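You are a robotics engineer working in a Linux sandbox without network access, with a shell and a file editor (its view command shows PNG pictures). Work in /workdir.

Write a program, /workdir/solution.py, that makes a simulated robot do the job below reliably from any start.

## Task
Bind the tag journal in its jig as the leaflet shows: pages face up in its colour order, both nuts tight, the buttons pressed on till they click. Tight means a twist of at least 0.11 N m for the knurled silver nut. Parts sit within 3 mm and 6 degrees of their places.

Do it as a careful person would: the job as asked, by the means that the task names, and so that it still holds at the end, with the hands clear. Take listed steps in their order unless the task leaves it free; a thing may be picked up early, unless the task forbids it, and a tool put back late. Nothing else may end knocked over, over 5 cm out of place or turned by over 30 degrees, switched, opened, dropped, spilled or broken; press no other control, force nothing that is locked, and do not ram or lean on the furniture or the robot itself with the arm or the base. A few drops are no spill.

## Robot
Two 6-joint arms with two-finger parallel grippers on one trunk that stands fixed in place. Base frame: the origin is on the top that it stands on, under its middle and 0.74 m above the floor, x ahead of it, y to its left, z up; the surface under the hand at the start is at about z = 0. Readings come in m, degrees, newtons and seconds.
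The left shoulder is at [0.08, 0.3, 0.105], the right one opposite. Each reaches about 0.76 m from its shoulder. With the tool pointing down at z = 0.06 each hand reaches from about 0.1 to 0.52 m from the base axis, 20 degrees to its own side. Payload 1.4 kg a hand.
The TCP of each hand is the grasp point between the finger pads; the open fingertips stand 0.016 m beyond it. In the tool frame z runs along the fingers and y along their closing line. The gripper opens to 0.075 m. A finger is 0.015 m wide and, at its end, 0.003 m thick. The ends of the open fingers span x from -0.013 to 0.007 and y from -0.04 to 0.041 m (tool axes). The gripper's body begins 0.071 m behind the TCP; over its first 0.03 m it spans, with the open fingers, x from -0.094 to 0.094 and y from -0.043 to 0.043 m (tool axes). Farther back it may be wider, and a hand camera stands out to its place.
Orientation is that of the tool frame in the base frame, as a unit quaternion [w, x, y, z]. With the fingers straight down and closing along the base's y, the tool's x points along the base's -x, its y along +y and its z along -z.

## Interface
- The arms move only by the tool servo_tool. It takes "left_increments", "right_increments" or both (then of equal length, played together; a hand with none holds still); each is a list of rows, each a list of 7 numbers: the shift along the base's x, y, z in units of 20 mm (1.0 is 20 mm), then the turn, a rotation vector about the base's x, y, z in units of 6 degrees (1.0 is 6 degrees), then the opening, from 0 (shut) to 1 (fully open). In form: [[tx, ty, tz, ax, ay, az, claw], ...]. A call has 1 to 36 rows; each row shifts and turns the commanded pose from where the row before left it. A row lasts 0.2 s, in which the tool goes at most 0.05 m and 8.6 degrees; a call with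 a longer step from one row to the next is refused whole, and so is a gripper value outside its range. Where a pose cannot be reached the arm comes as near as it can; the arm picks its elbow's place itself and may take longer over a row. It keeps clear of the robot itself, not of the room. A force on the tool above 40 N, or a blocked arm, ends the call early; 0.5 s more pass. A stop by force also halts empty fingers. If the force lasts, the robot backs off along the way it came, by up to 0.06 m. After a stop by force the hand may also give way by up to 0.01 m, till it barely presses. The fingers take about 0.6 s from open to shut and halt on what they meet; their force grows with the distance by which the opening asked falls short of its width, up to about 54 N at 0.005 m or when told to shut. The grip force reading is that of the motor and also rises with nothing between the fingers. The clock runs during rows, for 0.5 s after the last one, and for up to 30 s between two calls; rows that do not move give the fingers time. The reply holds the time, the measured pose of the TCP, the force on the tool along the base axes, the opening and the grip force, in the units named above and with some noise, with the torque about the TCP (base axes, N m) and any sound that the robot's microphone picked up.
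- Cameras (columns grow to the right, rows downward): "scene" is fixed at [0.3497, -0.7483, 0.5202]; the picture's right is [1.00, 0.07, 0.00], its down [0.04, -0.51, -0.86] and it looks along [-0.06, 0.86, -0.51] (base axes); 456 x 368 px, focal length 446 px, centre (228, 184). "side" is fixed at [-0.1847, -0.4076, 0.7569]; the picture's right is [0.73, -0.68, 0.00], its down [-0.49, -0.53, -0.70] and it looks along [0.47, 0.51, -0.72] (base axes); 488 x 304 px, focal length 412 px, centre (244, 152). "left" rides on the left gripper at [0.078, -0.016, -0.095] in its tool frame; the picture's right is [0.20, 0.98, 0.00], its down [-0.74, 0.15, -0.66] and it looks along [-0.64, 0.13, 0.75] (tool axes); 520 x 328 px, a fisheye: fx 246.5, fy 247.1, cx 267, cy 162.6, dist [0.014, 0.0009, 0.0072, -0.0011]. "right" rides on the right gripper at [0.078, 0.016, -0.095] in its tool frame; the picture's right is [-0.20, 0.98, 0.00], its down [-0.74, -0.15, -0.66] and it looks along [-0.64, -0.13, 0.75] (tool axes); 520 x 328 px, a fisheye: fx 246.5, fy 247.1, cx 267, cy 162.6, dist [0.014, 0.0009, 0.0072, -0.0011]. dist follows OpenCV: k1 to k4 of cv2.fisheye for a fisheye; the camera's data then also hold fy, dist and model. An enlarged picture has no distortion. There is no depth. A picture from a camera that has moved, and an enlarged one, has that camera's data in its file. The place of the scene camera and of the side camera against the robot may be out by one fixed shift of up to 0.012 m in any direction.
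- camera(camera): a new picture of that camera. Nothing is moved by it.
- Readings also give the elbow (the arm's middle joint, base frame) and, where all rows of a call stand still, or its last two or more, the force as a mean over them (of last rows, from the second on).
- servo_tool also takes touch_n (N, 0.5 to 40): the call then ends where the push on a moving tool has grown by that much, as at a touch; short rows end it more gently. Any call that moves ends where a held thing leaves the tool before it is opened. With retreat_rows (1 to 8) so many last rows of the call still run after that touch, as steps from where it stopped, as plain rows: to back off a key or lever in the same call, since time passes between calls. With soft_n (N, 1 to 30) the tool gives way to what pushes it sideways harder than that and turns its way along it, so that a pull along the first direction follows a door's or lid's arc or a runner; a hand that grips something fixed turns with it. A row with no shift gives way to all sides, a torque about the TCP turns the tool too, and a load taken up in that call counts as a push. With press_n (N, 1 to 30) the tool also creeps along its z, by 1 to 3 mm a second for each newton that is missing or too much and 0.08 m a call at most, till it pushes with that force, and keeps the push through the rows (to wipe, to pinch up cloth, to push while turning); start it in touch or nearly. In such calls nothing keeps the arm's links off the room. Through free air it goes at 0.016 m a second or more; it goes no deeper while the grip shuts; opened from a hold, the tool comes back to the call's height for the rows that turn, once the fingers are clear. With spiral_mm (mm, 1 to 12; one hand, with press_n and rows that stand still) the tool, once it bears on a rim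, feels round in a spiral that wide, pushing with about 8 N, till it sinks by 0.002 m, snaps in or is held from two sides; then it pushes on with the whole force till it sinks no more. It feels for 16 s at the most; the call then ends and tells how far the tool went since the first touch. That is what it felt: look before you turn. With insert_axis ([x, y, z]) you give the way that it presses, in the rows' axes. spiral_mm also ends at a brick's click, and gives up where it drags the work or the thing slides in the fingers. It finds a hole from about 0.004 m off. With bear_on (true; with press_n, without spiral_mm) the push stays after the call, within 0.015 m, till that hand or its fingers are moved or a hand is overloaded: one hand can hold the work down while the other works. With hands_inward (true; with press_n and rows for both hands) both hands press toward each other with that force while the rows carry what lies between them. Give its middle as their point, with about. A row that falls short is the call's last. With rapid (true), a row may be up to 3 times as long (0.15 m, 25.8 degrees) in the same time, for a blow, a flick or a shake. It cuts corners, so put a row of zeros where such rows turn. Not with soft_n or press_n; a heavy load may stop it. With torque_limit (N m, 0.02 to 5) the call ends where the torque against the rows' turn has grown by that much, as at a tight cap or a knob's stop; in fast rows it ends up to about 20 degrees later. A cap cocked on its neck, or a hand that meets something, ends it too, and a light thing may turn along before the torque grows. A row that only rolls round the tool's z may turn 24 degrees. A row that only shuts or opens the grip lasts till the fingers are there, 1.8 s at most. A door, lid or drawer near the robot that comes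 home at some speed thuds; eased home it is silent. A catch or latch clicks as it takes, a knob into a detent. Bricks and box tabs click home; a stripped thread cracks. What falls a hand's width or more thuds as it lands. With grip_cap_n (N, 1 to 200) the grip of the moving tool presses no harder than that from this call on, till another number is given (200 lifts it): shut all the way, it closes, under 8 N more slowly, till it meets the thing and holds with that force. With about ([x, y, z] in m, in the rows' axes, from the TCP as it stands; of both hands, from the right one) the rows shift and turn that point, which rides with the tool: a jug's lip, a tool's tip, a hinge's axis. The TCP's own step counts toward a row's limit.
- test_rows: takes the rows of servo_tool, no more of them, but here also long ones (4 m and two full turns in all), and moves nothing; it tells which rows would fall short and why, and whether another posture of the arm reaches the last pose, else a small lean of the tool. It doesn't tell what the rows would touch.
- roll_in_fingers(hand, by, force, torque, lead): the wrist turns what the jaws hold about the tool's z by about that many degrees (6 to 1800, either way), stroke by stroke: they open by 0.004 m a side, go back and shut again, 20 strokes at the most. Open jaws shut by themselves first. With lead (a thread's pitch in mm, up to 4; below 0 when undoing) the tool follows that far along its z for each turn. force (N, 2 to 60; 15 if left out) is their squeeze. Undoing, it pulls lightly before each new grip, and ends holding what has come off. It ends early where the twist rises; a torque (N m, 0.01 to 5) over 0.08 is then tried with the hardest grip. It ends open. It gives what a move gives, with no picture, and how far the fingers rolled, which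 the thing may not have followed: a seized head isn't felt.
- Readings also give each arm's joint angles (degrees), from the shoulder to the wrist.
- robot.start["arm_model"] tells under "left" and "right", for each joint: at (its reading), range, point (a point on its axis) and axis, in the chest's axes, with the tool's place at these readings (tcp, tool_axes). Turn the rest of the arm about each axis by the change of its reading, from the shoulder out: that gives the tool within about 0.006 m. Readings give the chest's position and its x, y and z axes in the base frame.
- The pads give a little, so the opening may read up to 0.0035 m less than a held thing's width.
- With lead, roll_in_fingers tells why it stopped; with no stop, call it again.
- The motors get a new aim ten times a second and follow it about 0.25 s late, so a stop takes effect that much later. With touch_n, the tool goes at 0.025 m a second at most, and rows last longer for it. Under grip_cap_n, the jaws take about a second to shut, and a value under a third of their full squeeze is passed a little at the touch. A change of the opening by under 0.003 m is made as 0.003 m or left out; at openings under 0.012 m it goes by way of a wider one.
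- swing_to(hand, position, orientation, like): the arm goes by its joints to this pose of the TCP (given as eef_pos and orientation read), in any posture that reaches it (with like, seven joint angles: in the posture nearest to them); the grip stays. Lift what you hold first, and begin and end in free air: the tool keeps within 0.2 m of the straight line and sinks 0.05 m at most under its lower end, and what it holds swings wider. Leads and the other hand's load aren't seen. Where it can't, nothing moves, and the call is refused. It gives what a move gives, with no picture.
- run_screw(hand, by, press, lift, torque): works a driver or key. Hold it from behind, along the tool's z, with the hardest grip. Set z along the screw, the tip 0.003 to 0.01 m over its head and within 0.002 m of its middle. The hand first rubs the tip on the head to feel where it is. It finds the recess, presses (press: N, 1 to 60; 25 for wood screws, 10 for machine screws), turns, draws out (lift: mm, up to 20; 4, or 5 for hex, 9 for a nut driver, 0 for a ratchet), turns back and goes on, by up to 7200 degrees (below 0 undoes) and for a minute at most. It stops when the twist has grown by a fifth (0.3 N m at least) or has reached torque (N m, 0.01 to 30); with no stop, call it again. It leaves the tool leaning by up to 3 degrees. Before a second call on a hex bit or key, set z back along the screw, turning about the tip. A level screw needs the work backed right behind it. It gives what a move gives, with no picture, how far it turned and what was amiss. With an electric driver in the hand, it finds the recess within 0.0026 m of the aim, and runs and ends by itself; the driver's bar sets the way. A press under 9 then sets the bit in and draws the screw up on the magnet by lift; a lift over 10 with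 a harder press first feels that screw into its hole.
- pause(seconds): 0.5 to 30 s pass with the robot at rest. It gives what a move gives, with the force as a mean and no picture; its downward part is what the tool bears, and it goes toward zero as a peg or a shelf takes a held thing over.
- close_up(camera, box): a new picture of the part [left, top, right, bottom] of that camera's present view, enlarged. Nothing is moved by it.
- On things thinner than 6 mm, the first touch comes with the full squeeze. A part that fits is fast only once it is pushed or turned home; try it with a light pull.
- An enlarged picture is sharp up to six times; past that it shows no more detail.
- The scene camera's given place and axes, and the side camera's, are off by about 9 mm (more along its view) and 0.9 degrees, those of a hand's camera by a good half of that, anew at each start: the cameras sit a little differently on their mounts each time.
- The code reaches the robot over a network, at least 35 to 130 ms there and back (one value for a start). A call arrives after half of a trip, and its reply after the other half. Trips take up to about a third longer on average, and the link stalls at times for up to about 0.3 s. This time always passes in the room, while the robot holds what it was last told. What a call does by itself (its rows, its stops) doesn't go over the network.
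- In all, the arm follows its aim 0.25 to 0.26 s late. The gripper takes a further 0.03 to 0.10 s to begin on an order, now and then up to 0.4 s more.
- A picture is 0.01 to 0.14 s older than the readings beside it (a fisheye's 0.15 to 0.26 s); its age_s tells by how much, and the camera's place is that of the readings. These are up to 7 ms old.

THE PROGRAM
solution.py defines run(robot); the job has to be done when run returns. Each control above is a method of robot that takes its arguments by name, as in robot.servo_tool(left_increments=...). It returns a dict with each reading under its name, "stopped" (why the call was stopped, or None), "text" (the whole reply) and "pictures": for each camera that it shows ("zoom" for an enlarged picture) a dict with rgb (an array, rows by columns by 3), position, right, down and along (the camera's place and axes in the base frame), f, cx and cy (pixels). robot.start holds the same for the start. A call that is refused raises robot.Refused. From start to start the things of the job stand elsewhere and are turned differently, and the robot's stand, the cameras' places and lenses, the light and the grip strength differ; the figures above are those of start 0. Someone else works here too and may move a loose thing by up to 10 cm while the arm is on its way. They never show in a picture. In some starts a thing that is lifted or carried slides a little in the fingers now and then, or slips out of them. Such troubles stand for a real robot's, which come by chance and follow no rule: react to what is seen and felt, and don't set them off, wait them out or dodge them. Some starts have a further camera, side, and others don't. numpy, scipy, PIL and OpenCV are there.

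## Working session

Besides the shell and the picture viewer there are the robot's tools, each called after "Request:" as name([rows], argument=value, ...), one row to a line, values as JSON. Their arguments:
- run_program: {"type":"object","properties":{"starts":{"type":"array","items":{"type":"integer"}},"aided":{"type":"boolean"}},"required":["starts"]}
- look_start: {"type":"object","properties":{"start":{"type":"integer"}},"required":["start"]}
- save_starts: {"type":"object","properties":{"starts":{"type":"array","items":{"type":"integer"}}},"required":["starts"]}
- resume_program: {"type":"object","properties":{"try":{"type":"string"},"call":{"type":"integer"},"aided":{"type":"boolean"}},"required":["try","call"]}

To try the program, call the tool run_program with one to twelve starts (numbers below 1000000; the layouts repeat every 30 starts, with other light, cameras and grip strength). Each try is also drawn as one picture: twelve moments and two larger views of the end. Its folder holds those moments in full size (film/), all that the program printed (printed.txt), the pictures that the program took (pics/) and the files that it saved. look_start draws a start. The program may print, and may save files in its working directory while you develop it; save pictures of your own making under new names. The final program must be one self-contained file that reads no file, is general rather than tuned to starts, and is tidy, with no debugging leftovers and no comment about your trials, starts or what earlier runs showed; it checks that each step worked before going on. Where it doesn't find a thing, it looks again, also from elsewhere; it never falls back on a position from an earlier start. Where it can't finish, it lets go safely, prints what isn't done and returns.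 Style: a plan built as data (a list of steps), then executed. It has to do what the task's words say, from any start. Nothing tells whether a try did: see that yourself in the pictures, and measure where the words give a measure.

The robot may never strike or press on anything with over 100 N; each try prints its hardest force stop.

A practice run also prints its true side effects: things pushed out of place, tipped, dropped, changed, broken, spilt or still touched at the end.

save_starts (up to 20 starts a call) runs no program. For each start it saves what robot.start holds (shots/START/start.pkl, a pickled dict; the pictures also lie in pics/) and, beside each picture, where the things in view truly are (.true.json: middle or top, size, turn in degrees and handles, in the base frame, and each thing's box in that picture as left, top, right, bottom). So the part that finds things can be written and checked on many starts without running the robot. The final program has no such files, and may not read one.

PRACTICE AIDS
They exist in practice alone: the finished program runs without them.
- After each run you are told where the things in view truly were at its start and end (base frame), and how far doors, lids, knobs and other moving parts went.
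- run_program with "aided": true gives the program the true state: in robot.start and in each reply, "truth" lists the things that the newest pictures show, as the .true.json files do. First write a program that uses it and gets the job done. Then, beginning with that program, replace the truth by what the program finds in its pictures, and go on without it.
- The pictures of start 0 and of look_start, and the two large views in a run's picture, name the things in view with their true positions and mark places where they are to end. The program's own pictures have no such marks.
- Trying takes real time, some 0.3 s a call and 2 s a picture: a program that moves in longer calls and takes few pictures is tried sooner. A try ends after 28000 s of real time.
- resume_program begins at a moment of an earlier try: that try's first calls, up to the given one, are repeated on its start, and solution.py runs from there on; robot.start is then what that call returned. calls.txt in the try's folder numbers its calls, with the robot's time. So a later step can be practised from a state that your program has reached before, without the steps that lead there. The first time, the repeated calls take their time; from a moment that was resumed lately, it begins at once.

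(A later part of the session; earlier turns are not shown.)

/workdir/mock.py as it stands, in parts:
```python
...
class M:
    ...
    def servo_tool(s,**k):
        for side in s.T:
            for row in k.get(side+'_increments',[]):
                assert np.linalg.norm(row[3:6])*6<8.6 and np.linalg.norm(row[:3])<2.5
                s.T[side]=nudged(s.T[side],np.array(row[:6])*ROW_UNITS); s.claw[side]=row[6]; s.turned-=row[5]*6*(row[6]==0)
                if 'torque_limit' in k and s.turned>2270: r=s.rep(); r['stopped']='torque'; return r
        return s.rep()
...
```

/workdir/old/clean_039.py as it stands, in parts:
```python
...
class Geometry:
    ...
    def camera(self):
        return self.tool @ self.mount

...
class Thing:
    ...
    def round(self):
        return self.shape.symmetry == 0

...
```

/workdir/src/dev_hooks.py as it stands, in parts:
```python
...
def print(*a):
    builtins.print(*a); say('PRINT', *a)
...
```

```bash
cd /workdir; cat src/h_job.py
```

```text
# ---------------------------------------------------------------- the job

PLATE_GRIP = 25                 # N
FLEX = 0.22 * MM                # by which the tool reads too low for each newton that it presses with
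FIRMEST_PRESS = 34              # N, on a button
SNUG, TIGHT = 0.11, 0.17        # N m, on a nut
POST_SIDES = {"first": POST_Y * MM, "second": -POST_Y * MM}
AIMS = np.array([(0, 0, 0), (0, 0, 0), (1, 0, 0), (-1, 0, 0), (0, 1, 0), (0, -1, 0),
                 (1, 1, 0), (-1, -1, 0), (1, -1, 0), (-1, 1, 0)]) * 1.2 * MM
YAWS = np.array([0, 0, 0] + [0, 0.8, -0.8, 0.4, -0.4, 1.5, -1.5] * 4) * DEG


class Binder:
    """Carries out the steps of the plan. Each step raises Trouble unless it is seen or felt to have worked."""

    def __init__(self, robot):
        self.bench = Bench(robot)
        self.scout, self.planner = Scout(self.bench), Planner(self.bench)
        self.posts, self.stud = Thing("posts", POSTS), Thing("stud", STUD)
        self.pile, self.nuts = 0.0, {}

    # -------- fetching

    def _take(self, thing, route):
        """Picks the thing up. False if, from close by, it is not what or where the route was made for."""
        bench, arm, planned, name = self.bench, route.arm, thing.pose, thing.name

        def goal(height):
            if thing.round:
                return shifted(route.start, thing.middle - apply(planned, thing.shape.middle) + EZ * height)
            return raised(thing.pose @ inverse(planned) @ route.start, height)

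        def still_there():
            if not bench.check(arm, thing):
                bench.forget(thing)
                return False
            tilted = thing.pose[:3, 2] @ planned[:3, 2] < np.cos(8 * DEG)
            return thing.name == name and within(goal(0), route.start, 6 * MM, 8 * DEG) and not tilted

        arm.travel(goal(55 * MM))
        arm.open(route.opening)
        bench.look(arm)
        if not still_there():
            return False
        arm.glide(goal(np.ptp(thing.corners[:, 2]) + 8 * MM))
        if not still_there():
            return False
        arm.glide(goal(2 * MM), speed=2 * CREEP)
        if not still_there():
            return False
        arm.glide(goal(0), speed=CREEP)
        if arm.tool[2, 3] > goal(MM)[2, 3]:
            arm.glide(goal(0), speed=CREEP)
        before = arm.tool
        if not within(before, goal(0), 6 * MM, 6 * DEG):
            raise Trouble(f"the hand did not get to the {thing.name}")
        arm.grip(HARDEST_GRIP if thing.round else PLATE_GRIP)
        exact = route.rest is None or not roughly(thing, goal(0))
        if arm.span < 5 * MM or exact and not arm.grips(thing):
            raise Trouble(f"the fingers did not close on the {thing.name}")
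        bench.hand_over(thing, arm)
        dragged = np.abs((inverse(before) @ arm.tool)[:3, 3])
        bench.unsettle(thing, spread(np.array([0.5, 1.5, 0.4]) * MM + dragged, 0.7 * DEG))
        arm.glide(raised(arm.tool, 28 * MM))
        if not bench.check(arm, thing) and exact:
            raise Trouble(f"the {thing.name} does not sit in the fingers as it should")
        return True

    def _release(self, arm):
        self.bench.hand_over(arm.held, None)
        arm.open(arm.span + 11 * MM)
        arm.glide(raised(arm.tool, 25 * MM))

    def _put_down(self, arm, rests):
        thing = arm.held
        T = next((T for rest in rests if (T := self.planner.letting_go(arm, rest)) is not None), None)
        if T is None:
            raise Trouble(f"there is nowhere to put the {thing.name} down")
        goal = T @ inverse(thing.local)
        floor = arm.lowest(goal) + 0.5 * MM
        arm.travel(raised(goal, 20 * MM))
        self.bench.check(arm, thing)
        arm.glide(raised(goal, floor + 5 * MM - arm.lowest(goal)))
        arm.glide(raised(goal, floor - arm.lowest(goal)), speed=CREEP)
        self._release(arm)
        if tilt(thing.kind, thing.pose[:3, 2]) < 55:
            thing.local = nudged(thing.local, np.r_[0, 0, 0, righting(thing.pose[:3, 2])])
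        if thing.pose[2, 2] < 0 and thing.kind in REVERSIBLE:
            thing.local = thing.local @ swung(thing.shape.middle, EY * np.pi)
        self.bench.unsettle(thing, MOVED[1])
        if not self.bench.check(arm, thing):
            self.bench.forget(thing)

    def _fetch(self, name, seat, lift):
        """Returns an arm that holds a part of that name and can bring it to the seat from that much higher."""
        for _ in range(8):
            thing = self.scout.find(name)
            route = self.planner.way(thing, seat, lift)
            try:
                if not self._take(thing, route):
                    continue
            except Trouble:
                self.planner.mishaps.append((route.start, MISHAP_COST))
                raise
            if route.rest is None:
                return route.arm
            self._put_down(route.arm, [route.rest] + self.planner.rests(thing))
        raise Trouble(f"the {name} could not be taken")

    # -------- setting a part on posts or on a stud

    def _sight(self, arm, pins, thing):
        """Measures the jig, the pins and the thing that goes on them in one picture."""
        bench, jig = self.bench, self.bench.jig
        if pins is self.posts:
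            scene = apply(jig.pose, np.array(block((-20, 23), (-42, 42), (0, POST_HEIGHT))) * MM)
        else:
            scene = apply(pins.pose, np.array(block((-20, 20), (-28, 28), [0])) * MM)
        near_end = thing.corners[thing.shape.corners[:, 0] > -20 * MM]
        picture = bench.zoom(arm, np.vstack([scene, near_end, apply(thing.pose, -8 * MM * EX)]))
        if thing.fitted:
            bench.observe(arm, picture, thing, [spread(np.array([0.15, 0.15, 0.3]) * MM, 0.2 * DEG)])
        elif not bench.observe(arm, picture, thing, MOVED) and not bench.check(arm, thing):
            raise Trouble(f"the {thing.name} has shifted in the fingers")
        if pins is self.posts:
            bench.observe(arm, picture, jig, share=0.05)
        else:
            bench.observe(arm, picture, bench.named("red cover")[0])
        bench.observe(arm, picture, pins, share=0.12 if pins is self.posts else 0.6)

    def _sinks(self, arm, goal):
        """Lowers the part past the pins' tips, where it is at the goal, and tells whether it went on.

        A button goes on only by a short way before its catch holds it up.
        """
        idle, least = arm.thrust, (1.3 if arm.held.name in STUD_X else 3.5) * MM
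        for _ in range(7):
            arm.push(goal, 2.5 * MM)
            force = arm.thrust - idle
            depth = goal[2, 3] - arm.tool[2, 3] - FLEX * max(force, 0)
            if depth > 3.5 * MM or force > 9:
                break
        return depth > least and np.linalg.norm(between(goal, arm.tool)[:2]) < 4 * MM

    def _slip_on(self, arm, pins, seat, tips):
        """Starts the held part on the pins. Seat and the tips' height are in the pins' frame.

        Returns the part's pose on its seat, turned as suits the arm.
        """
        thing, rise = arm.held, tips - seat[2, 3]
        T = self.planner.placing(arm, thing, inverse(thing.local), pins.pose @ seat, rise + 10 * MM)[1]
        if T is None:
            raise Trouble(f"the {thing.name} sits awkwardly in the fingers")
        seat, clicks = inverse(pins.pose) @ T, arm.clicks

        def goal(height, shift=0.0):
            return shifted(pins.pose @ raised(seat, rise + height) @ inverse(thing.local), shift)

        if thing.round:
            aside = -unit(goal(0)[:3, 0] * (1, 1, 0)) * thing.kind.width * 0.7
        else:
            aside = -pins.pose[:3, 0] * (30 if goal(0)[:3, 0] @ pins.pose[:3, 0] > 0 else 50) * MM
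        arm.travel(goal(14 * MM, aside))
        for aim in AIMS:
            self._sight(arm, pins, thing)
            for height in (9, 5, 3):
                arm.glide(goal(height * MM, aim), speed=SLOW if height == 9 else CREEP)
                self._sight(arm, pins, thing)
            if self._sinks(arm, goal(0, aim)) or arm.clicks > clicks:
                return seat
            arm.glide(goal(10 * MM, aim), goal(12 * MM, aside))
            self.bench.unsettle(pins, spread(np.array([0.4, 0.4, 0]) * MM, np.array([0, 0, 0.4]) * DEG))
        raise Trouble(f"the {thing.name} does not go on")

    def _lower(self, arm, seat):
        """Takes a plate down the posts to just above its seat.

        Where it catches on the step at the foot of their thread, it is lifted a little and tried again.
        """
        def goal(height, yaw=0.0, shift=0.0):
            return shifted(seat @ flat_pose(0, 0, height - self.pile, yaw) @ inverse(arm.held.local), shift)

        for yaw, next_yaw, aim in zip(YAWS, YAWS[1:], np.vstack([0.6 * AIMS, 1.1 * AIMS, 0.8 * AIMS])):
            arm.follow([goal((THREAD_FOOT - 5.5) * MM, yaw, aim)], 2 * SLOW)
            if arm.tool[2, 3] < goal(max((THREAD_FOOT - 2) * MM, self.pile + 2 * MM))[2, 3]:
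                break
            arm.glide(goal((THREAD_FOOT + 5) * MM, next_yaw))
        else:
            raise Trouble(f"the {arm.held.name} sticks on the posts")
        arm.follow([arm.above(goal(self.pile + 1.5 * MM, yaw), seat[2, 3] + MM)], 4 * CREEP)

    def _expect_posts(self):
        play = spread(np.array([0.5, 0.5, 0.1]) * MM, np.array([0.1, 0.1, 0.5]) * DEG)
        self.bench.attach(self.posts, self.bench.jig, np.eye(4), play)

    def _confirm(self, arm, thing, pins, seat):
        """Makes sure that a part that has been let go lies on its seat."""
        least, angle = 0.72 if thing.small else 0.55, (12 if thing.round else 4) * DEG
        for again in (False, True):
            if again:
                arm.glide(raised(arm.tool, 25 * MM))
            self.bench.attach(thing, pins, seat, spread(0.8 * MM, 1 * DEG))
            if self.bench.check(arm, thing, least) and within(pins.pose @ seat, thing.pose, 3.5 * MM, angle):
                return
        self.bench.forget(thing)
        raise Trouble(f"the {thing.name} is not seen in its place")

    # -------- the steps

    def survey(self):
        self.scout.survey()

    def thread(self, name):
        self._expect_posts()
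        seat, tips = pose(EZ * self.pile), POST_HEIGHT * MM
        thing = self.scout.find(name)
        if not any(within(self.posts.pose @ seat @ T, thing.pose, 4.5 * MM, 4 * DEG) for T in symmetries(thing.kind)):
            arm = self._fetch(name, raised(self.posts.pose @ seat, 3 * MM), tips - self.pile + 10 * MM)
            thing = arm.held
            seat = raised(self._slip_on(arm, self.posts, raised(seat, 3 * MM), tips), -3 * MM)
            self._lower(arm, self.posts.pose @ seat)
            self._release(arm)
            self._confirm(arm, thing, self.posts, seat)
        self.bench.attach(thing, self.posts, seat, MOVED[0])
        self.pile += thing.kind.height

    def set_nut(self, side):
        self._expect_posts()
        seat = pose((0, POST_SIDES[side], (POST_HEIGHT - 6) * MM))
        arm = self._fetch("nut", self.posts.pose @ seat, 20 * MM)
        nut = arm.held
        self._slip_on(arm, self.posts, seat, POST_HEIGHT * MM)
        self._release(arm)
        self._confirm(arm, nut, self.posts, seat)
        self.nuts[side] = nut

    def _stroke(self, place):
        """The arm that can roll farthest round a place, and the tool's poses, from there, for a clockwise stroke."""
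        strokes = []
        for arm, lean in itertools.product(self.bench.arms, (0, 4, 8, 12)):
            poses = [pose(rotation=hand_down(arm.easy_heading(place) + angle * DEG, lean * DEG)) @ pose(-12 * MM * EZ)
                     for angle in range(104, -105, -8)]
            cost = lean / 4 + np.linalg.norm(place - arm.chain.points[0])
            for reachable, run in itertools.groupby(poses, lambda T: arm.slack(shifted(T, place)) > 7 * DEG):
                if reachable:
                    strokes.append((arm, list(run), cost))
        if not strokes:
            raise Trouble("no arm can turn the nut")
        return max(strokes, key=lambda stroke: len(stroke[1]) - stroke[2])[:2]

    def tighten(self, side, twist):
        """Turns a nut, stroke by stroke, till it has twice been felt to take that twist."""
        nut, opening, felt = self.nuts[side], NUT.width + 13 * MM, 0
        self._expect_posts()
        height = np.clip(nut.middle[2] - NUT.height / 2 - self.posts.pose[2, 3], self.pile - 2 * MM, self.pile + 3 * MM)
        play = spread(np.array([0.2, 0.2, 1]) * MM, DEG)
        self.bench.attach(nut, self.posts, pose((0, POST_SIDES[side], height)), play)
        arm, stroke = self._stroke(nut.middle)

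        def goals(lift=0.0):
            level = self.posts.pose[2, 3] + self.pile
            level += np.clip(nut.middle[2] + 2.5 * MM - level, 6.5 * MM, 10.5 * MM)
            return [shifted(T, (*nut.middle[:2], level + lift)) for T in stroke]

        self.bench.make_way_for(arm)
        arm.travel(goals(22 * MM)[0])
        arm.open(opening)
        self._sight(arm, self.posts, nut)
        arm.glide(goals(3 * MM)[0], speed=3 * CREEP)
        for _ in range(600 // len(stroke)):
            self._sight(arm, self.posts, nut)
            arm.glide(goals()[0], speed=CREEP)
            arm.grip(HARDEST_GRIP)
            if not arm.grips(nut):
                raise Trouble("the fingers did not close on the nut")
            as_gripped = pose(EX * (inverse(goals()[0]) @ arm.tool)[0, 3])
            for reading in arm.wind([T @ as_gripped for T in goals(-MM)], SNUG):
                felt += reading > twist
                if felt == 2:
                    break
            arm.open(opening)
            if felt == 2:
                arm.glide(raised(arm.tool, 25 * MM))
                return
            self._sight(arm, self.posts, nut)
            way_back = goals(4 * MM)[arm.progress(stroke)::-1]
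            arm.glide(way_back[0], *way_back)
        raise Trouble("the nut does not get tight")

    def press_on(self, name):
        bench, cover = self.bench, self.bench.named("red cover")[0]
        bench.unsettle(cover, spread(0.7 * MM, np.array([0.5, 0.5, 1.5]) * DEG))
        play = spread(np.array([0.5, 0.5, 0.1]) * MM, 0)
        bench.attach(self.stud, cover, pose((STUD_X[name] * MM, 0, COVER.height)), play)
        arm = self._fetch(name, self.stud.pose, 20 * MM)
        button, clicks = arm.held, arm.clicks
        seat = self._slip_on(arm, self.stud, np.eye(4), STUD_HEIGHT * MM)
        home = self.stud.pose @ seat @ inverse(button.local)
        for _ in range(16):
            if arm.clicks > clicks or arm.thrust > FIRMEST_PRESS:
                break
            arm.push(home, 2 * MM)
        arm.follow([home], 3 * CREEP)
        if arm.clicks == clicks:
            raise Trouble(f"the {name} did not click")
        self._release(arm)
        bench.attach(button, self.stud, seat, MOVED[0])

    def inspect(self):
        cover = self.bench.named("red cover")[0]
        on_top = [thing for thing in self.bench.things if thing.fitted and thing.round]
        if unseen := self.scout.unseen(on_top + [cover], cover.middle):
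            raise Trouble(f"the {unseen[0].name} is not seen in its place")

    # -------- when something goes wrong

    def free_hands(self):
        """Puts down what a hand holds, notes what it has lost, and lifts both hands clear."""
        for arm in self.bench.arms:
            if arm.held and not arm.lost_hold:
                with suppress(Trouble):
                    self._put_down(arm, self.planner.rests(arm.held))
            if arm.lost_hold:
                self.bench.forget(arm.held)
            if arm.held:
                arm.glide(raised(arm.tool, -self.planner.way_down(arm)))
                self._release(arm)
            elif arm.claw == 0:
                arm.open(arm.reading("opening") + 10 * MM)
            arm.travel(arm.above(arm.tool, CLEAR_HEIGHT))

    def withdraw(self):
        self.free_hands()
        for arm in self.bench.arms:
            self.bench.park(arm)
            arm.open()

    def achieves(self, step):
        for attempt in range(7):
            try:
                if attempt:
                    self.free_hands()
                step.action(self, *step.arguments)
                return True
            except (Trouble, np.linalg.LinAlgError) as trouble:
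                print(f"{step.title}: {trouble}")
        return False


Step = namedtuple("Step", "title action arguments", defaults=[()])
PAGE_ORDER = ["black", "pink", "cream", "teal", "yellow", "purple"]
LAYERS = [name for colour in PAGE_ORDER for name in (f"{colour} page", "spacer")] + ["red cover", "brass bar"]
PLAN = ([Step("find the parts", Binder.survey)]
        + [Step(f"thread the {name} on the posts", Binder.thread, [name]) for name in LAYERS]
        + [Step("set on the first nut", Binder.set_nut, ["first"]),
           Step("run the first nut down", Binder.tighten, ["first", SNUG]),
           Step("set on the second nut", Binder.set_nut, ["second"]),
           Step("tighten the second nut", Binder.tighten, ["second", TIGHT]),
           Step("tighten the first nut", Binder.tighten, ["first", TIGHT]),
           Step("make sure of the second nut", Binder.tighten, ["second", TIGHT])]
        + [Step(f"press on the {name}", Binder.press_on, [name]) for name in STUD_X]
        + [Step("look the journal over", Binder.inspect)])
LAST_STEP = Step("take the hands away", Binder.withdraw)


def run(robot):
    binder = Binder(robot)
    undone = list(itertools.dropwhile(binder.achieves, PLAN))
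    if not binder.achieves(LAST_STEP):
        undone.append(LAST_STEP)
    print("Not done: " + "; ".join(step.title for step in undone) if undone else "The journal is bound.")
```

```bash
cd /workdir; ls runs/039_start235 | head; wc -l runs/039_start235/calls.txt; tail -90 runs/039_start235/calls.txt | cut -c1-220; cat runs/039_start235/printed.txt; cat ends.py sheet.py
```

```text
calls.txt
film
film.png
pics
printed.txt
solution.py
921 runs/039_start235/calls.txt
832 1493.2 s servo_tool
833 1501.3 s servo_tool
834 1502.0 s servo_tool
835 1502.1 s close_up
836 1503.8 s servo_tool
837 1506.0 s servo_tool
838 1507.4 s servo_tool
839 1509.3 s servo_tool
840 1509.4 s close_up
841 1512.1 s servo_tool
842 1518.4 s servo_tool
843 1526.2 s servo_tool
844 1527.0 s servo_tool
845 1528.3 s servo_tool
846 1528.4 s camera
847 1528.4 s close_up
848 1530.9 s servo_tool
849 1531.0 s close_up
850 1533.9 s servo_tool
851 1533.9 s close_up
852 1535.6 s servo_tool
853 1537.4 s servo_tool
854 1539.3 s servo_tool
855 1539.4 s close_up
856 1547.4 s servo_tool
857 1548.8 s servo_tool
858 1548.8 s close_up
859 1550.5 s servo_tool
860 1550.6 s close_up
861 1552.5 s servo_tool
862 1552.5 s close_up
863 1554.1 s servo_tool
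864 1554.1 s close_up
865 1555.8 s servo_tool
866 1557.4 s servo_tool
867 1559.0 s servo_tool
868 1560.5 s servo_tool
869 1562.1 s servo_tool
870 1563.6 s servo_tool
871 1565.2 s servo_tool
872 1566.8 s servo_tool
873 1567.9 s servo_tool
874 1569.9 s servo_tool
875 1579.8 s servo_tool
876 1585.8 s servo_tool
877 1587.2 s servo_tool
878 1587.2 s camera
879 1587.2 s close_up
880 1589.3 s servo_tool
881 1589.4 s close_up
882 1593.7 s servo_tool
883 1593.8 s close_up
884 1595.6 s servo_tool
885 1597.4 s servo_tool
886 1599.4 s servo_tool
887 1599.4 s close_up
888 1604.6 s servo_tool
889 1604.7 s close_up
890 1606.7 s servo_tool
891 1606.7 s close_up
892 1608.5 s servo_tool
893 1608.6 s close_up
894 1610.6 s servo_tool
895 1610.6 s close_up
896 1612.3 s servo_tool
897 1613.9 s servo_tool
898 1615.5 s servo_tool
899 1617.0 s servo_tool
900 1618.6 s servo_tool
901 1620.2 s servo_tool
902 1621.7 s servo_tool
903 1623.3 s servo_tool
904 1624.8 s servo_tool
905 1626.4 s servo_tool
906 1627.9 s servo_tool
907 1629.5 s servo_tool
908 1631.8 s servo_tool
909 1633.2 s servo_tool
910 1635.2 s servo_tool
911 1637.2 s servo_tool
912 1638.5 s servo_tool
913 1638.6 s close_up
914 1638.7 s close_up
915 1638.8 s close_up
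916 1639.0 s close_up
917 1639.2 s close_up
918 1641.3 s servo_tool
919 1643.3 s servo_tool
920 1644.8 s servo_tool
921 1651.8 s servo_tool
press on the teal button: the teal button did not click
The journal is bound.
# dev: ends.py RUN -> pics/m.png: the look-over pictures (cover view, largest of the last zooms) of each try
import sys,glob,cv2,numpy as np,json
tiles=[]
for d in sorted(glob.glob(f'runs/{sys.argv[1]}_start*'),key=lambda d:int(d.split('start')[1])):
    z=sorted(glob.glob(d+'/pics/*_zoom.png'),key=lambda f:int(f.split('/')[-1].split('_')[0]))[-9:]
    last=int(z[-1].split('/')[-1].split('_')[0]); z=[f for f in z if int(f.split('/')[-1].split('_')[0])>last-16]
    a=cv2.imread(min(z,key=lambda f:json.load(open(f[:-4]+'.json'))['f'])); s=390/max(a.shape[:2]); a=cv2.resize(a,None,fx=s,fy=s,interpolation=cv2.INTER_AREA)
    t=np.zeros((390,390,3),np.uint8); t[:a.shape[0],:a.shape[1]]=a
    cv2.putText(t,d.split('start')[1],(4,18),0,.6,(0,255,255),2); tiles.append(t)
while len(tiles)%4: tiles.append(0*tiles[0])
cv2.imwrite('pics/m.png',np.vstack([np.hstack(tiles[i:i+4]) for i in range(0,len(tiles),4)]))
# dev: sheet.py RUNDIR lo hi -> pics/m.png (pictures of a clean run)
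import sys,glob,cv2,numpy as np
fs=sorted(glob.glob(sys.argv[1]+'/pics/*.png'),key=lambda f:int(f.split('/')[-1].split('_')[0]))
fs=[f for f in fs if int(sys.argv[2])<=int(f.split('/')[-1].split('_')[0])<=int(sys.argv[3])]
S=int(sys.argv[4]) if len(sys.argv)>4 else 260; n=1560//S; tiles=[]
for f in fs:
    a=cv2.imread(f); s=S/max(a.shape[:2]); a=cv2.resize(a,None,fx=s,fy=s,interpolation=cv2.INTER_AREA)
    t=np.zeros((S,S,3),np.uint8); t[:a.shape[0],:a.shape[1]]=a; cv2.putText(t,f.split('/')[-1][:-4],(4,16),0,.5,(0,255,255),1); tiles.append(t)
while len(tiles)%n: tiles.append(0*tiles[0])
cv2.imwrite('pics/m.png',np.vstack([np.hstack(tiles[i:i+n]) for i in range(0,len(tiles),n)]))
```

```bash
cd /workdir; cat src/e_arm.py
```

```text
# ---------------------------------------------------------------- one arm

FULL_OPENING, HARDEST_GRIP = 75 * MM, 200
FINGERTIPS, PAD = np.array([(-4.8, 0, 16), (7, 0, 16)]) * MM, np.array([1, 0, 13.5]) * MM
CLEAR_HEIGHT = 82 * MM                          # of the lowest point of a hand and its load, on the way
ROW_UNITS = np.array([20 * MM] * 3 + [6 * DEG] * 3)
WRIST_FRICTION = 0.06                           # N m
FAST, SLOW, CREEP = 28 * MM, 6 * MM, 1 * MM     # way per row


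def line(a, b, spacing, turning=8.4 * DEG):
    """Evenly spaced poses after a, up to b."""
    step = between(a, b)
    count = int(np.ceil(max(np.linalg.norm(step[:3]) / spacing, np.linalg.norm(step[3:]) / turning, 1)))
    return [nudged(a, step * k / count) for k in range(1, count + 1)]


class Arm:
    """One arm with its gripper and camera. Goals are true poses of the tool."""

    def __init__(self, robot, side, belief):
        self.robot, self.side, self.sense = robot, side, 1 if side == "left" else -1
        self.chain = Chain(robot.start["arm_model"][side], np.array(robot.start["chest position"]))
        self.body, self.balls = body_shape(self.sense), hand_balls(self.sense)
        self.lens = Picture(robot.start["pictures"][side])
        self.reply, self.clicks = robot.start, 0
        self.claw, self.span, self.held = 1.0, 0.0, None
        self.aim, self.drift = self._reported(), np.zeros(6)
        self.geometry = Geometry(self.chain, belief, self.aim, self.lens.read)

    # -------- sensing

    def reading(self, name):
        return self.reply[f"{self.side}_{name}"]

    def _reported(self):
        return pose(self.reading("eef_pos"), Rotation.from_quat(np.roll(self.reading("orientation"), -1)).as_matrix())

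    @property
    def tool(self):
        return self.geometry.tool

    @property
    def thrust(self):
        """The upward force on the tool."""
        return self.reply.get(f"{self.side}_mean force", self.reading("force"))[2]

    @property
    def twist(self):
        """The torque against a clockwise turn of the tool."""
        return self.reading("moment")[2] - WRIST_FRICTION

    def grips(self, thing):
        """Whether the fingers have closed squarely on the thing."""
        return -4.5 * MM < self.span - thing.kind.width < 3 * MM

    @property
    def lost_hold(self):
        return self.held and (self.reading("opening") < 0.55 * self.span or "left the tool" in self.reply["text"])

    def _ask(self, control, **arguments):
        try:
            reply = control(**arguments)
        except self.robot.Refused as refusal:
            raise Trouble(f"the robot refused: {refusal}") from refusal
        self.clicks += any(sound in str(reply.get("heard")) for sound in ("snap", "click"))
        return reply

    def picture(self, box=None):
        """A new picture from the hand's camera, or of a box in its view."""
        if box:
            picture = Picture(self._ask(self.robot.close_up, camera=self.side, box=box)["pictures"]["zoom"])
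        else:
            picture = Picture(self._ask(self.robot.camera, camera=self.side)["pictures"][self.side])
        self.geometry.follow(picture.read @ inverse(self.geometry.drawn_mount))
        self.drift = between(self._reported(), self.geometry.read)
        return picture

    # -------- reach

    def _room(self, read):
        """About how far the hand is from the robot's body."""
        return (self.body.distance(apply(read, self.balls[:, :3])) - self.balls[:, 3]).min()

    def _leeway(self, read):
        """How far the arm is from its joints' ends and from the robot's body; a millimetre counts as a degree."""
        return min(self.chain.slack(read), (self._room(read) / MM + 6) * DEG)

    def clears_body(self, goal):
        """Whether the robot lets the hand go to the goal and a little beyond; it is asked where that is in doubt."""
        if self._room(goal) > 40 * MM:
            return True
        way = self._way(raised(goal, 50 * MM))
        end = self.geometry.reading_for(goal)
        round_it = [shifted(end, axis * 6 * MM) for axis in (EZ, EX, EY, -EX, -EY, -EZ)]
        rows = self._rows(way[::-1][::1 + len(way) // 8][::-1] + round_it)
        return "robot's body" not in self._ask(self.robot.test_rows, **rows)["text"]

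    def slack(self, goal):
        rough = self._leeway(goal)
        return self._leeway(self.geometry.reading_for(goal, rounds=1)) if -10 * DEG < rough < 40 * DEG else rough

    def easy_heading(self, place):
        """The heading with which the hand's roll is in the middle of its range at that place."""
        x, y, _ = self.chain.points[0] - place
        return np.arctan2(y, x)

    def _eased(self, read):
        """The pose, rolled and leant as little as is needed to keep within the arm's leeway."""
        read = self.chain.unrolled(read, 2.5 * DEG)
        axis = unit(np.cross(EZ, read[:3, 3] - self.chain.points[0]))
        leant = (nudged(read, np.r_[0, 0, 0, axis * angle * DEG]) for angle in sorted(range(-50, 51, 2), key=abs))
        return next((T for T in leant if self._leeway(T) > 2 * DEG), read)

    def _skirting(self, path, room):
        """The path, bowed sideways as little as is needed to leave the robot's body that much room."""
        shares, best = np.sqrt(1 - np.linspace(-1, 1, len(path)) ** 2), (-np.inf, path)
        for x, y in np.vstack([(0, 0)] + [ring(0, 0, size * MM, 12) for size in (25, 50, 80, 120)]):
            if best[0] < room:
                bowed = [shifted(T, share * np.array([x, y, 0])) for T, share in zip(path, shares)]
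                best = max(best, (min(map(self._room, bowed[1:-1]), default=room), bowed), key=lambda entry: entry[0])
        return best[1]

    def lowest(self, T):
        """The height of the lowest point of the fingers and of what they hold, with the tool at T."""
        load = [apply(self.held.local, self.held.shape.corners)] if self.held else []
        return apply(T, np.vstack([FINGERTIPS] + load))[:, 2].min()

    def above(self, T, height):
        return raised(T, max(0.0, height - self.lowest(T)))

    # -------- moving

    def _rows(self, path):
        steps = (between(a, b) / ROW_UNITS for a, b in zip([self.aim] + path, path))
        return {f"{self.side}_increments": [step.tolist() + [self.claw] for step in steps]}

    def _servo(self, path, **options):
        """Commands these poses, one a row. Tells whether nothing ended that early."""
        for first in range(0, len(path), 36):
            part = path[first:first + 36]
            self.reply = self._ask(self.robot.servo_tool, **self._rows(part), **options)
            self.geometry.follow(nudged(self._reported(), self.drift))
            cut_short = bool(self.reply["stopped"]) or "out of reach" in self.reply["text"]
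            self.aim = self.geometry.read if cut_short else part[-1]
            if self.lost_hold:
                raise Trouble(f"the {self.held.name} slipped out of the fingers")
            if cut_short:
                return False
        return True

    def follow(self, goals, speed=SLOW, **options):
        """Goes through the goals, whatever it touches, and comes to rest. It leans to those that are too far."""
        path = [self.aim]
        for read in map(self.geometry.reading_for, goals):
            reachable = self.chain.slack(read) > -1 * DEG
            path += line(path[-1], read if reachable else self._eased(read), speed)
        return self._servo(path[1:] + path[-1:] * 2, **options)

    def _allow_for_lag(self):
        """Half of what the arm stays off its command in free air is made up for in the next move."""
        self.aim = nudged(self.aim, between(self.aim, self.geometry.read) / 2)

    def glide(self, *goals, speed=SLOW):
        """Goes through the goals in free air."""
        self.follow(goals, speed)
        self._allow_for_lag()

    def push(self, over, step):
        """Goes or presses down by a short step, steering back over that pose."""
        way = 0.6 * between(self.tool, over)
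        way[2] = -step
        path = line(self.aim, nudged(self.aim, way), CREEP)
        self._servo(path + path[-1:] * 2)

    def progress(self, stroke):
        """The number of the stroke's pose that is turned most nearly like the tool."""
        return int(np.argmin([np.linalg.norm(between(T, self.tool)[3:]) for T in stroke]))

    def wind(self, stroke, resistance):
        """Turns through a stroke and yields the twists felt: in one go while it runs free, else bit by bit."""
        here, free = 0, False
        while here < len(stroke) - 1:
            if free:
                finished = self.follow(stroke[here + 1:], torque_limit=resistance)
                here, free = len(stroke) if finished else max(here, self.progress(stroke)), False
            else:
                self.follow(stroke[here + 1:here + 4])
                here, free = here + 3, self.twist < 0.7 * resistance
            yield self.twist

    def _way(self, goal, room=20 * MM):
        """The path up, across above everything, and down to the goal or the nearest lean that reaches it."""
        up, over = (self.geometry.reading_for(self.above(T, CLEAR_HEIGHT)) for T in (self.tool, goal))
        start, finish = (self.chain.joints_for(self._eased(T)) for T in (up, over))
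        across = [self.above(self.chain.forward(joints)[0], min(self.lowest(up), self.lowest(over)))
                  for joints in np.linspace(start, finish, 2 + int(np.abs(finish - start).max() / (6 * DEG)))]
        across = self._skirting(across, room)
        end, path = self.geometry.reading_for(goal), [self.aim]
        for T in line(self.aim, up, FAST / 2) + across + [over] + line(over, end, FAST / 2) + [end] * 2:
            path += line(path[-1], self._eased(T), FAST)
        return path[1:]

    def travel(self, goal):
        for allowed, room in ((6, 20), (9, 35), (14, 55)):
            arrived = self._servo(self._way(goal, room * MM))
            if arrived and within(self.aim, self.geometry.read, allowed * MM, 0.7 * allowed * DEG):
                self._allow_for_lag()
                return
            self._servo([self.aim] * 3)
            self.aim = self.geometry.read
        raise Trouble(f"the {self.side} arm did not get where it was to go")

    def open(self, width=FULL_OPENING):
        claw = float(min(width / FULL_OPENING, 1.0))
        if claw != self.claw:
            self.claw = claw
            self._servo([self.aim] * 3)

    def grip(self, force):
        self.claw = 0.0
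        self._servo([self.aim] * 5, grip_cap_n=force)
        self.span = self.reading("opening")
```

```bash
cd /workdir; ls runs/039_start235/pics | tail -14; ls runs/039_start235/film; python - <<'E'
import glob
fs=sorted(glob.glob('runs/039_start235/pics/*.png'),key=lambda f:int(f.split('/')[-1].split('_')[0]))
print([f.split('/')[-1] for f in fs[-22:]])
E
```

```text
950_zoom.json
950_zoom.png
952_zoom.json
952_zoom.png
970_zoom.json
970_zoom.png
971_zoom.json
971_zoom.png
972_zoom.json
972_zoom.png
973_zoom.json
973_zoom.png
974_zoom.json
974_zoom.png
00_0s.png
01_63s.png
02_126s.png
03_213s.png
04_298s.png
05_414s.png
06_571s.png
07_784s.png
08_1029s.png
09_1267s.png
10_1479s.png
11_1652s.png
['903_zoom.png', '905_zoom.png', '907_zoom.png', '911_zoom.png', '914_zoom.png', '916_zoom.png', '918_zoom.png', '920_zoom.png', '935_right.png', '936_zoom.png', '938_zoom.png', '940_zoom.png', '944_zoom.png', '946_zoom.png', '948_zoom.png', '950_zoom.png', '952_zoom.png', '970_zoom.png', '971_zoom.png', '972_zoom.png', '973_zoom.png', '974_zoom.png']
```

```bash
cd /workdir; python sheet.py runs/039_start235 935 974 390
```

```text
(no output)
```

View /workdir/pics/m.png

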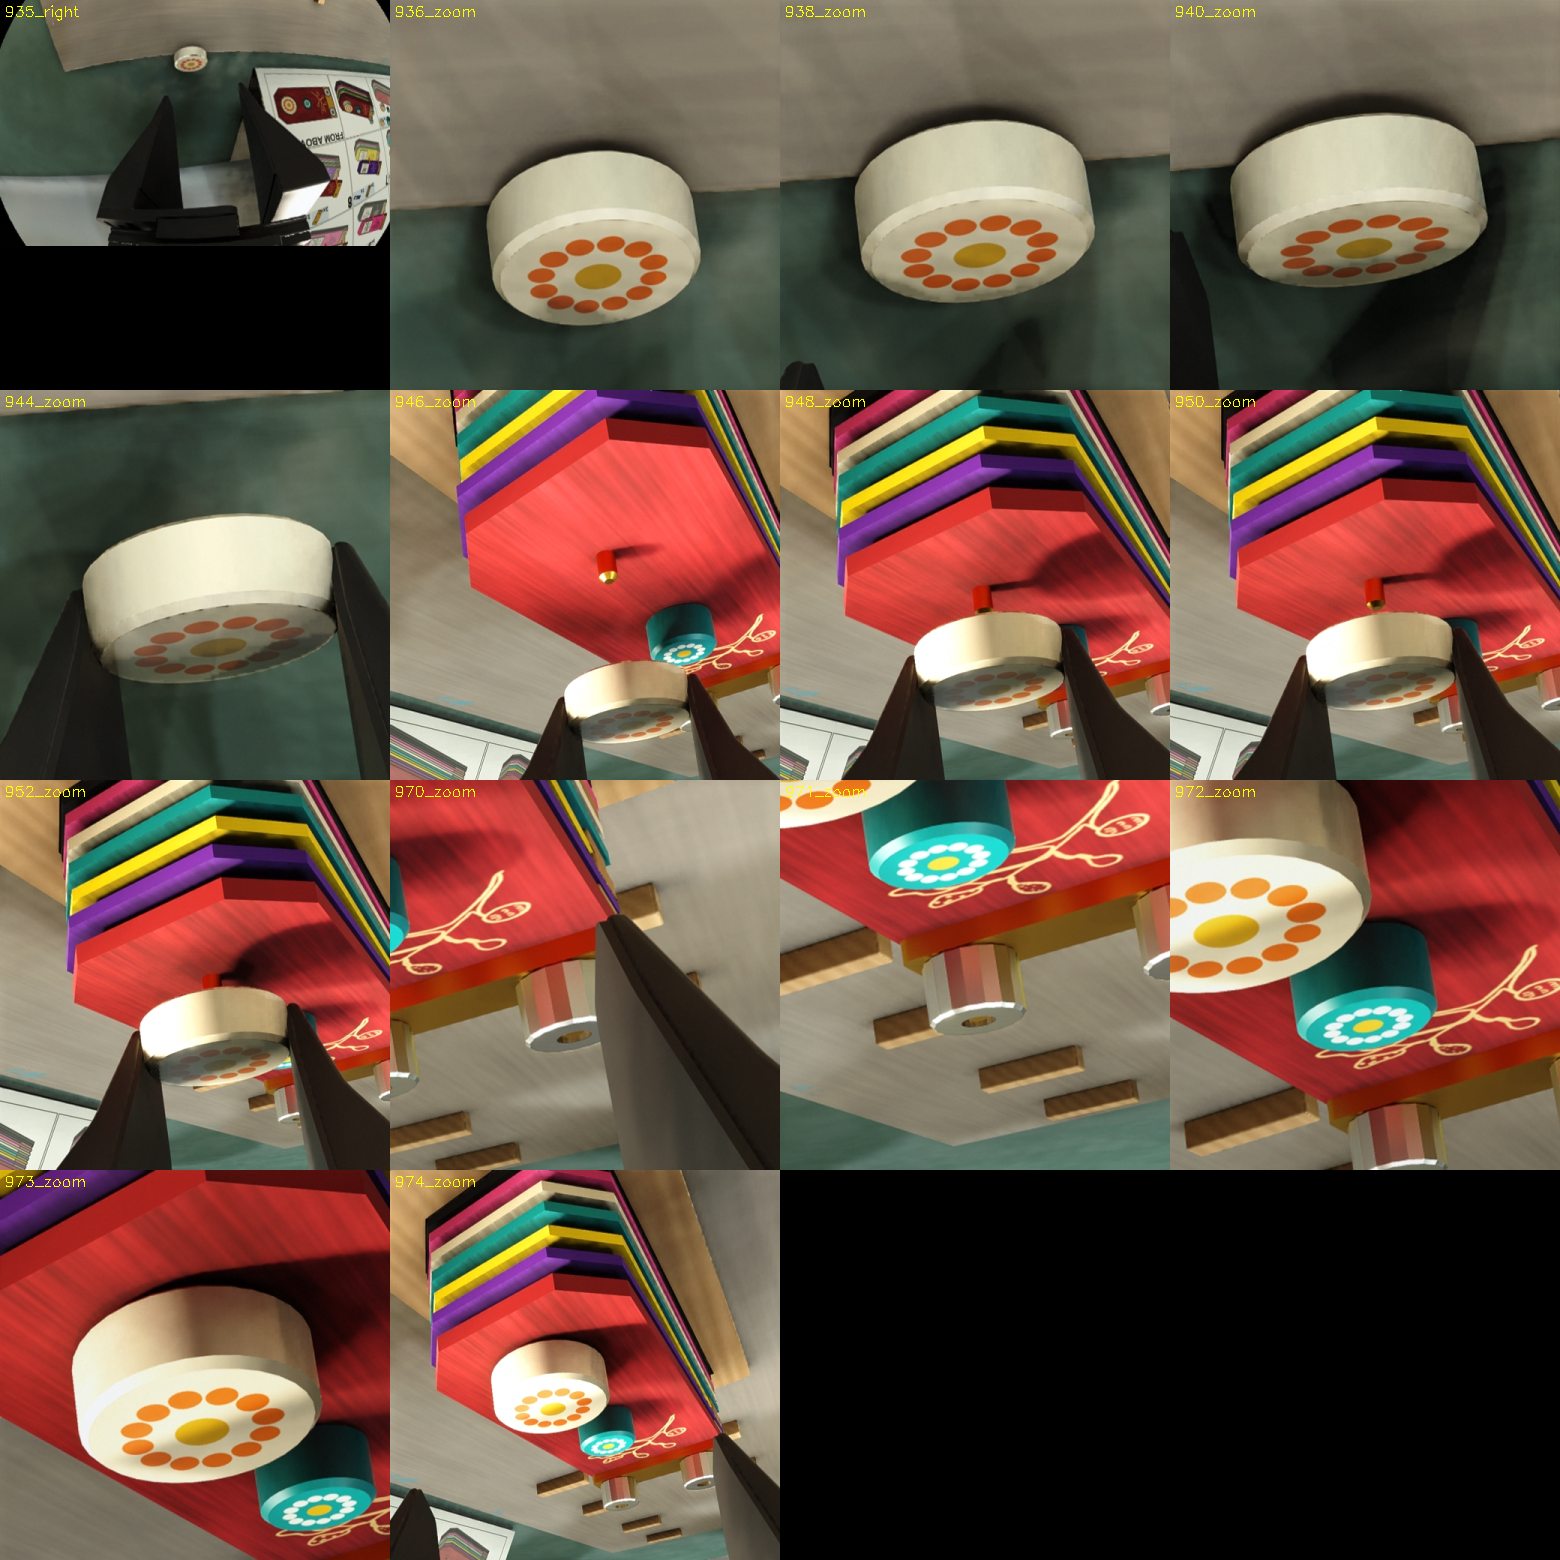

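```bash
cd /workdir; cmp solution.py old/clean_039.py && cat > solution.py <<'E'
import numpy as np
def show(tag, r):
    print(tag, r['time_s'], np.round(r['right_eef_pos'],4), np.round(r['right_orientation'],3), r.get('right_mean force'), r['right_force'], r['right_opening'], r.get('heard'), r.get('stopped'))
    for t in r.get('truth') or []:
        if 'button' in str(t.get('name')) or 'cover' in str(t.get('name')): print('    ', t)
def run(robot):
    print(robot.start['text'])
    show('start', robot.start)
    for k in range(3):
        show('cam', dict(robot.start, **robot.camera(camera='right')))
        break
    for k in range(14):
        r = robot.servo_tool(right_increments=[[0,0,.05,0,0,0,0]]*2+[[0,0,0,0,0,0,0]]*2)
        show(f'up {2*k+2}', r)
    r = robot.camera(camera='right')
    show('cam', dict(robot.start, **r))
E
```

```text
(no output)
```

Request:
resume_program(try="039_start235", call=907, aided=true)

```text
start 235: the program ran to its end; ended at 1649 s after 16 calls; force stops 0; side effects: tags button is still touched; picture: runs/040_start235/film.png
truly, at the start (base frame, m): black tag page middle [0.243, 0.395, 0.02], turned -90.0 degrees; brown spacer strip middle [0.233, 0.28, 0.019], turned -90.0 degrees; pink tag page middle [0.338, -0.095, 0.02], turned -90.0 degrees; brown spacer strip middle [0.233, 0.224, 0.019], turned -90.0 degrees; cream tag page middle [0.433, 0.245, 0.02], turned -90.0 degrees; brown spacer strip middle [0.233, 0.168, 0.019], turned -90.0 degrees; teal tag page middle [0.338, 0.395, 0.02], turned -90.0 degrees; brown spacer strip middle [0.233, 0.112, 0.019], turned -90.0 degrees; yellow tag page middle [0.338, 0.245, 0.02], turned -90.0 degrees; brown spacer strip middle [0.233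, 0.056, 0.019], turned -90.0 degrees; purple tag page middle [0.433, 0.395, 0.02], turned -90.0 degrees; brown spacer strip middle [0.233, 0.0, 0.019], turned -90.0 degrees; red front cover middle [0.433, -0.095, 0.022], turned -90.0 degrees; brass binding bar middle [0.233, -0.08, 0.019], turned -90.0 degrees; knurled silver nut middle [0.1, 0.088, 0.006], turned 76.0 degrees; knurled silver nut middle [0.234, -0.037, 0.015], turned -137.0 degrees
truly, at the end (base frame, m): black tag page middle [0.348, 0.08, 0.016], turned -90.0 degrees; brown spacer strip middle [0.349, 0.133, 0.017], turned -90.0 degrees; pink tag page middle [0.348, 0.079, 0.021], turned -91.0 degrees; brown spacer strip middle [0.348, 0.133, 0.022], turned -91.0 degrees; cream tag page middle [0.348, 0.079, 0.027], turned -91.0 degrees; brown spacer strip middle [0.349, 0.132, 0.027], turned -90.0 degrees; teal tag page middle [0.348, 0.079, 0.032], turned -91.0 degrees; yellow tag page middle [0.348, 0.08, 0.037], turned -91.0 degrees; purple tag page middle [0.348, 0.079, 0.043], turned -90.0 degrees; red front cover middle [0.348, 0.08, 0.05], turned -90.0 degrees; brass binding bar middle [0.348, 0.134, 0.05], turned -90.0 degrees; knurled silver nut middle [0.33, 0.133, 0.057], turned 77.0 degrees; knurled silver nut middle [0.366, 0.133, 0.057], turned -81.0 degrees; large cream button middle [0.342, 0.034, 0.066], turned -137.0 degrees; small teal button middle [0.348, 0.078, 0.054], turned 164.0 degrees; back cover middle [0.348, 0.08, 0.036], turned -90.0 degrees
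 0.056, 0.01], 'yaw': -90.0, 'tilt': 2, 'foot_top_z': [0.044, 0.057]}
up 14 1639.0 [0.3453 0.0487 0.0777] [ 0.28  -0.536  0.775  0.182] [1.56, 1.68, -1.1] [0.9, 0.7, -1.5] 0.0283 None None
     {'name': 'red front cover', 'centre': [0.348, 0.08, 0.05], 'size': [0.125, 0.056, 0.01], 'yaw': -90.0, 'tilt': 2, 'foot_top_z': [0.044, 0.057]}
up 16 1640.4 [0.3452 0.0488 0.0796] [ 0.279 -0.536  0.776  0.181] [-0.62, -0.37, -2.77] [-0.3, 0.2, -2.4] 0.0283 None None
     {'name': 'red front cover', 'centre': [0.348, 0.08, 0.05], 'size': [0.125, 0.056, 0.01], 'yaw': -90.0, 'tilt': 2, 'foot_top_z': [0.044, 0.057]}
up 18 1641.8 [0.3451 0.0488 0.0805] [ 0.279 -0.536  0.776  0.181] [4.14, 4.91, -0.86] [3.9, 5.6, -0.1] 0.0283 None None
     {'name': 'red front cover', 'centre': [0.348, 0.08, 0.05], 'size': [0.125, 0.056, 0.01], 'yaw': -90.0, 'tilt': 2, 'foot_top_z': [0.044, 0.057]}
up 20 1643.1 [0.3456 0.0483 0.0814] [ 0.279 -0.536  0.776  0.181] [1.78, 3.45, -3.62] [2.0, 3.3, -4.1] 0.0283 None None
     {'name': 'red front cover', 'centre': [0.348, 0.08, 0.051], 'size': [0.125, 0.056, 0.01], 'yaw': -90.0, 'tilt': 1, 'foot_top_z': [0.044, 0.057]}
up 22 1644.5 [0.3422 0.0451 0.0823] [ 0.27  -0.537  0.779  0.177] [0.26, -0.53, -2.07] [0.0, 0.1, -1.4] 0.0283 None None
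     {'name': 'red front cover', 'centre': [0.348, 0.08, 0.05], 'size': [0.125, 0.056, 0.01], 'yaw': -90.0, 'tilt': 2, 'foot_top_z': [0.044, 0.057]}
up 24 1645.8 [0.3407 0.0436 0.0833] [ 0.266 -0.538  0.781  0.175] [-1.2, -1.81, -2.12] [-0.9, -2.6, -1.7] 0.0283 None None
     {'name': 'red front cover', 'centre': [0.348, 0.08, 0.05], 'size': [0.125, 0.056, 0.01], 'yaw': -90.0, 'tilt': 2, 'foot_top_z': [0.044, 0.057]}
up 26 1647.2 [0.3409 0.0428 0.0838] [ 0.264 -0.538  0.782  0.174] [0.1, -0.15, -2.4] [0.2, -0.2, -2.8] 0.0283 None None
     {'name': 'red front cover', 'centre': [0.348, 0.08, 0.05], 'size': [0.125, 0.056, 0.01], 'yaw': -90.0, 'tilt': 2, 'foot_top_z': [0.044, 0.057]}
up 28 1648.6 [0.3407 0.043  0.0867] [ 0.264 -0.538  0.782  0.174] [-0.1, -0.07, -2.8] [0.4, 0.7, -3.1] 0.0283 None None
     {'name': 'red front cover', 'centre': [0.348, 0.08, 0.05], 'size': [0.125, 0.056, 0.01], 'yaw': -90.0, 'tilt': 2, 'foot_top_z': [0.044, 0.057]}
cam 1629.5 [0.3443 0.0496 0.0739] [ 0.286 -0.536  0.772  0.185] [-1.87, -3.63, 15.66] [-1.3, -2.7, 15.2] 0.0283 snap None
     {'name': 'red front cover', 'centre': [0.348, 0.08, 0.05], 'size': [0.125, 0.056, 0.01], 'yaw': -90.0, 'tilt': 2, 'foot_top_z': [0.044, 0.057]}
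```

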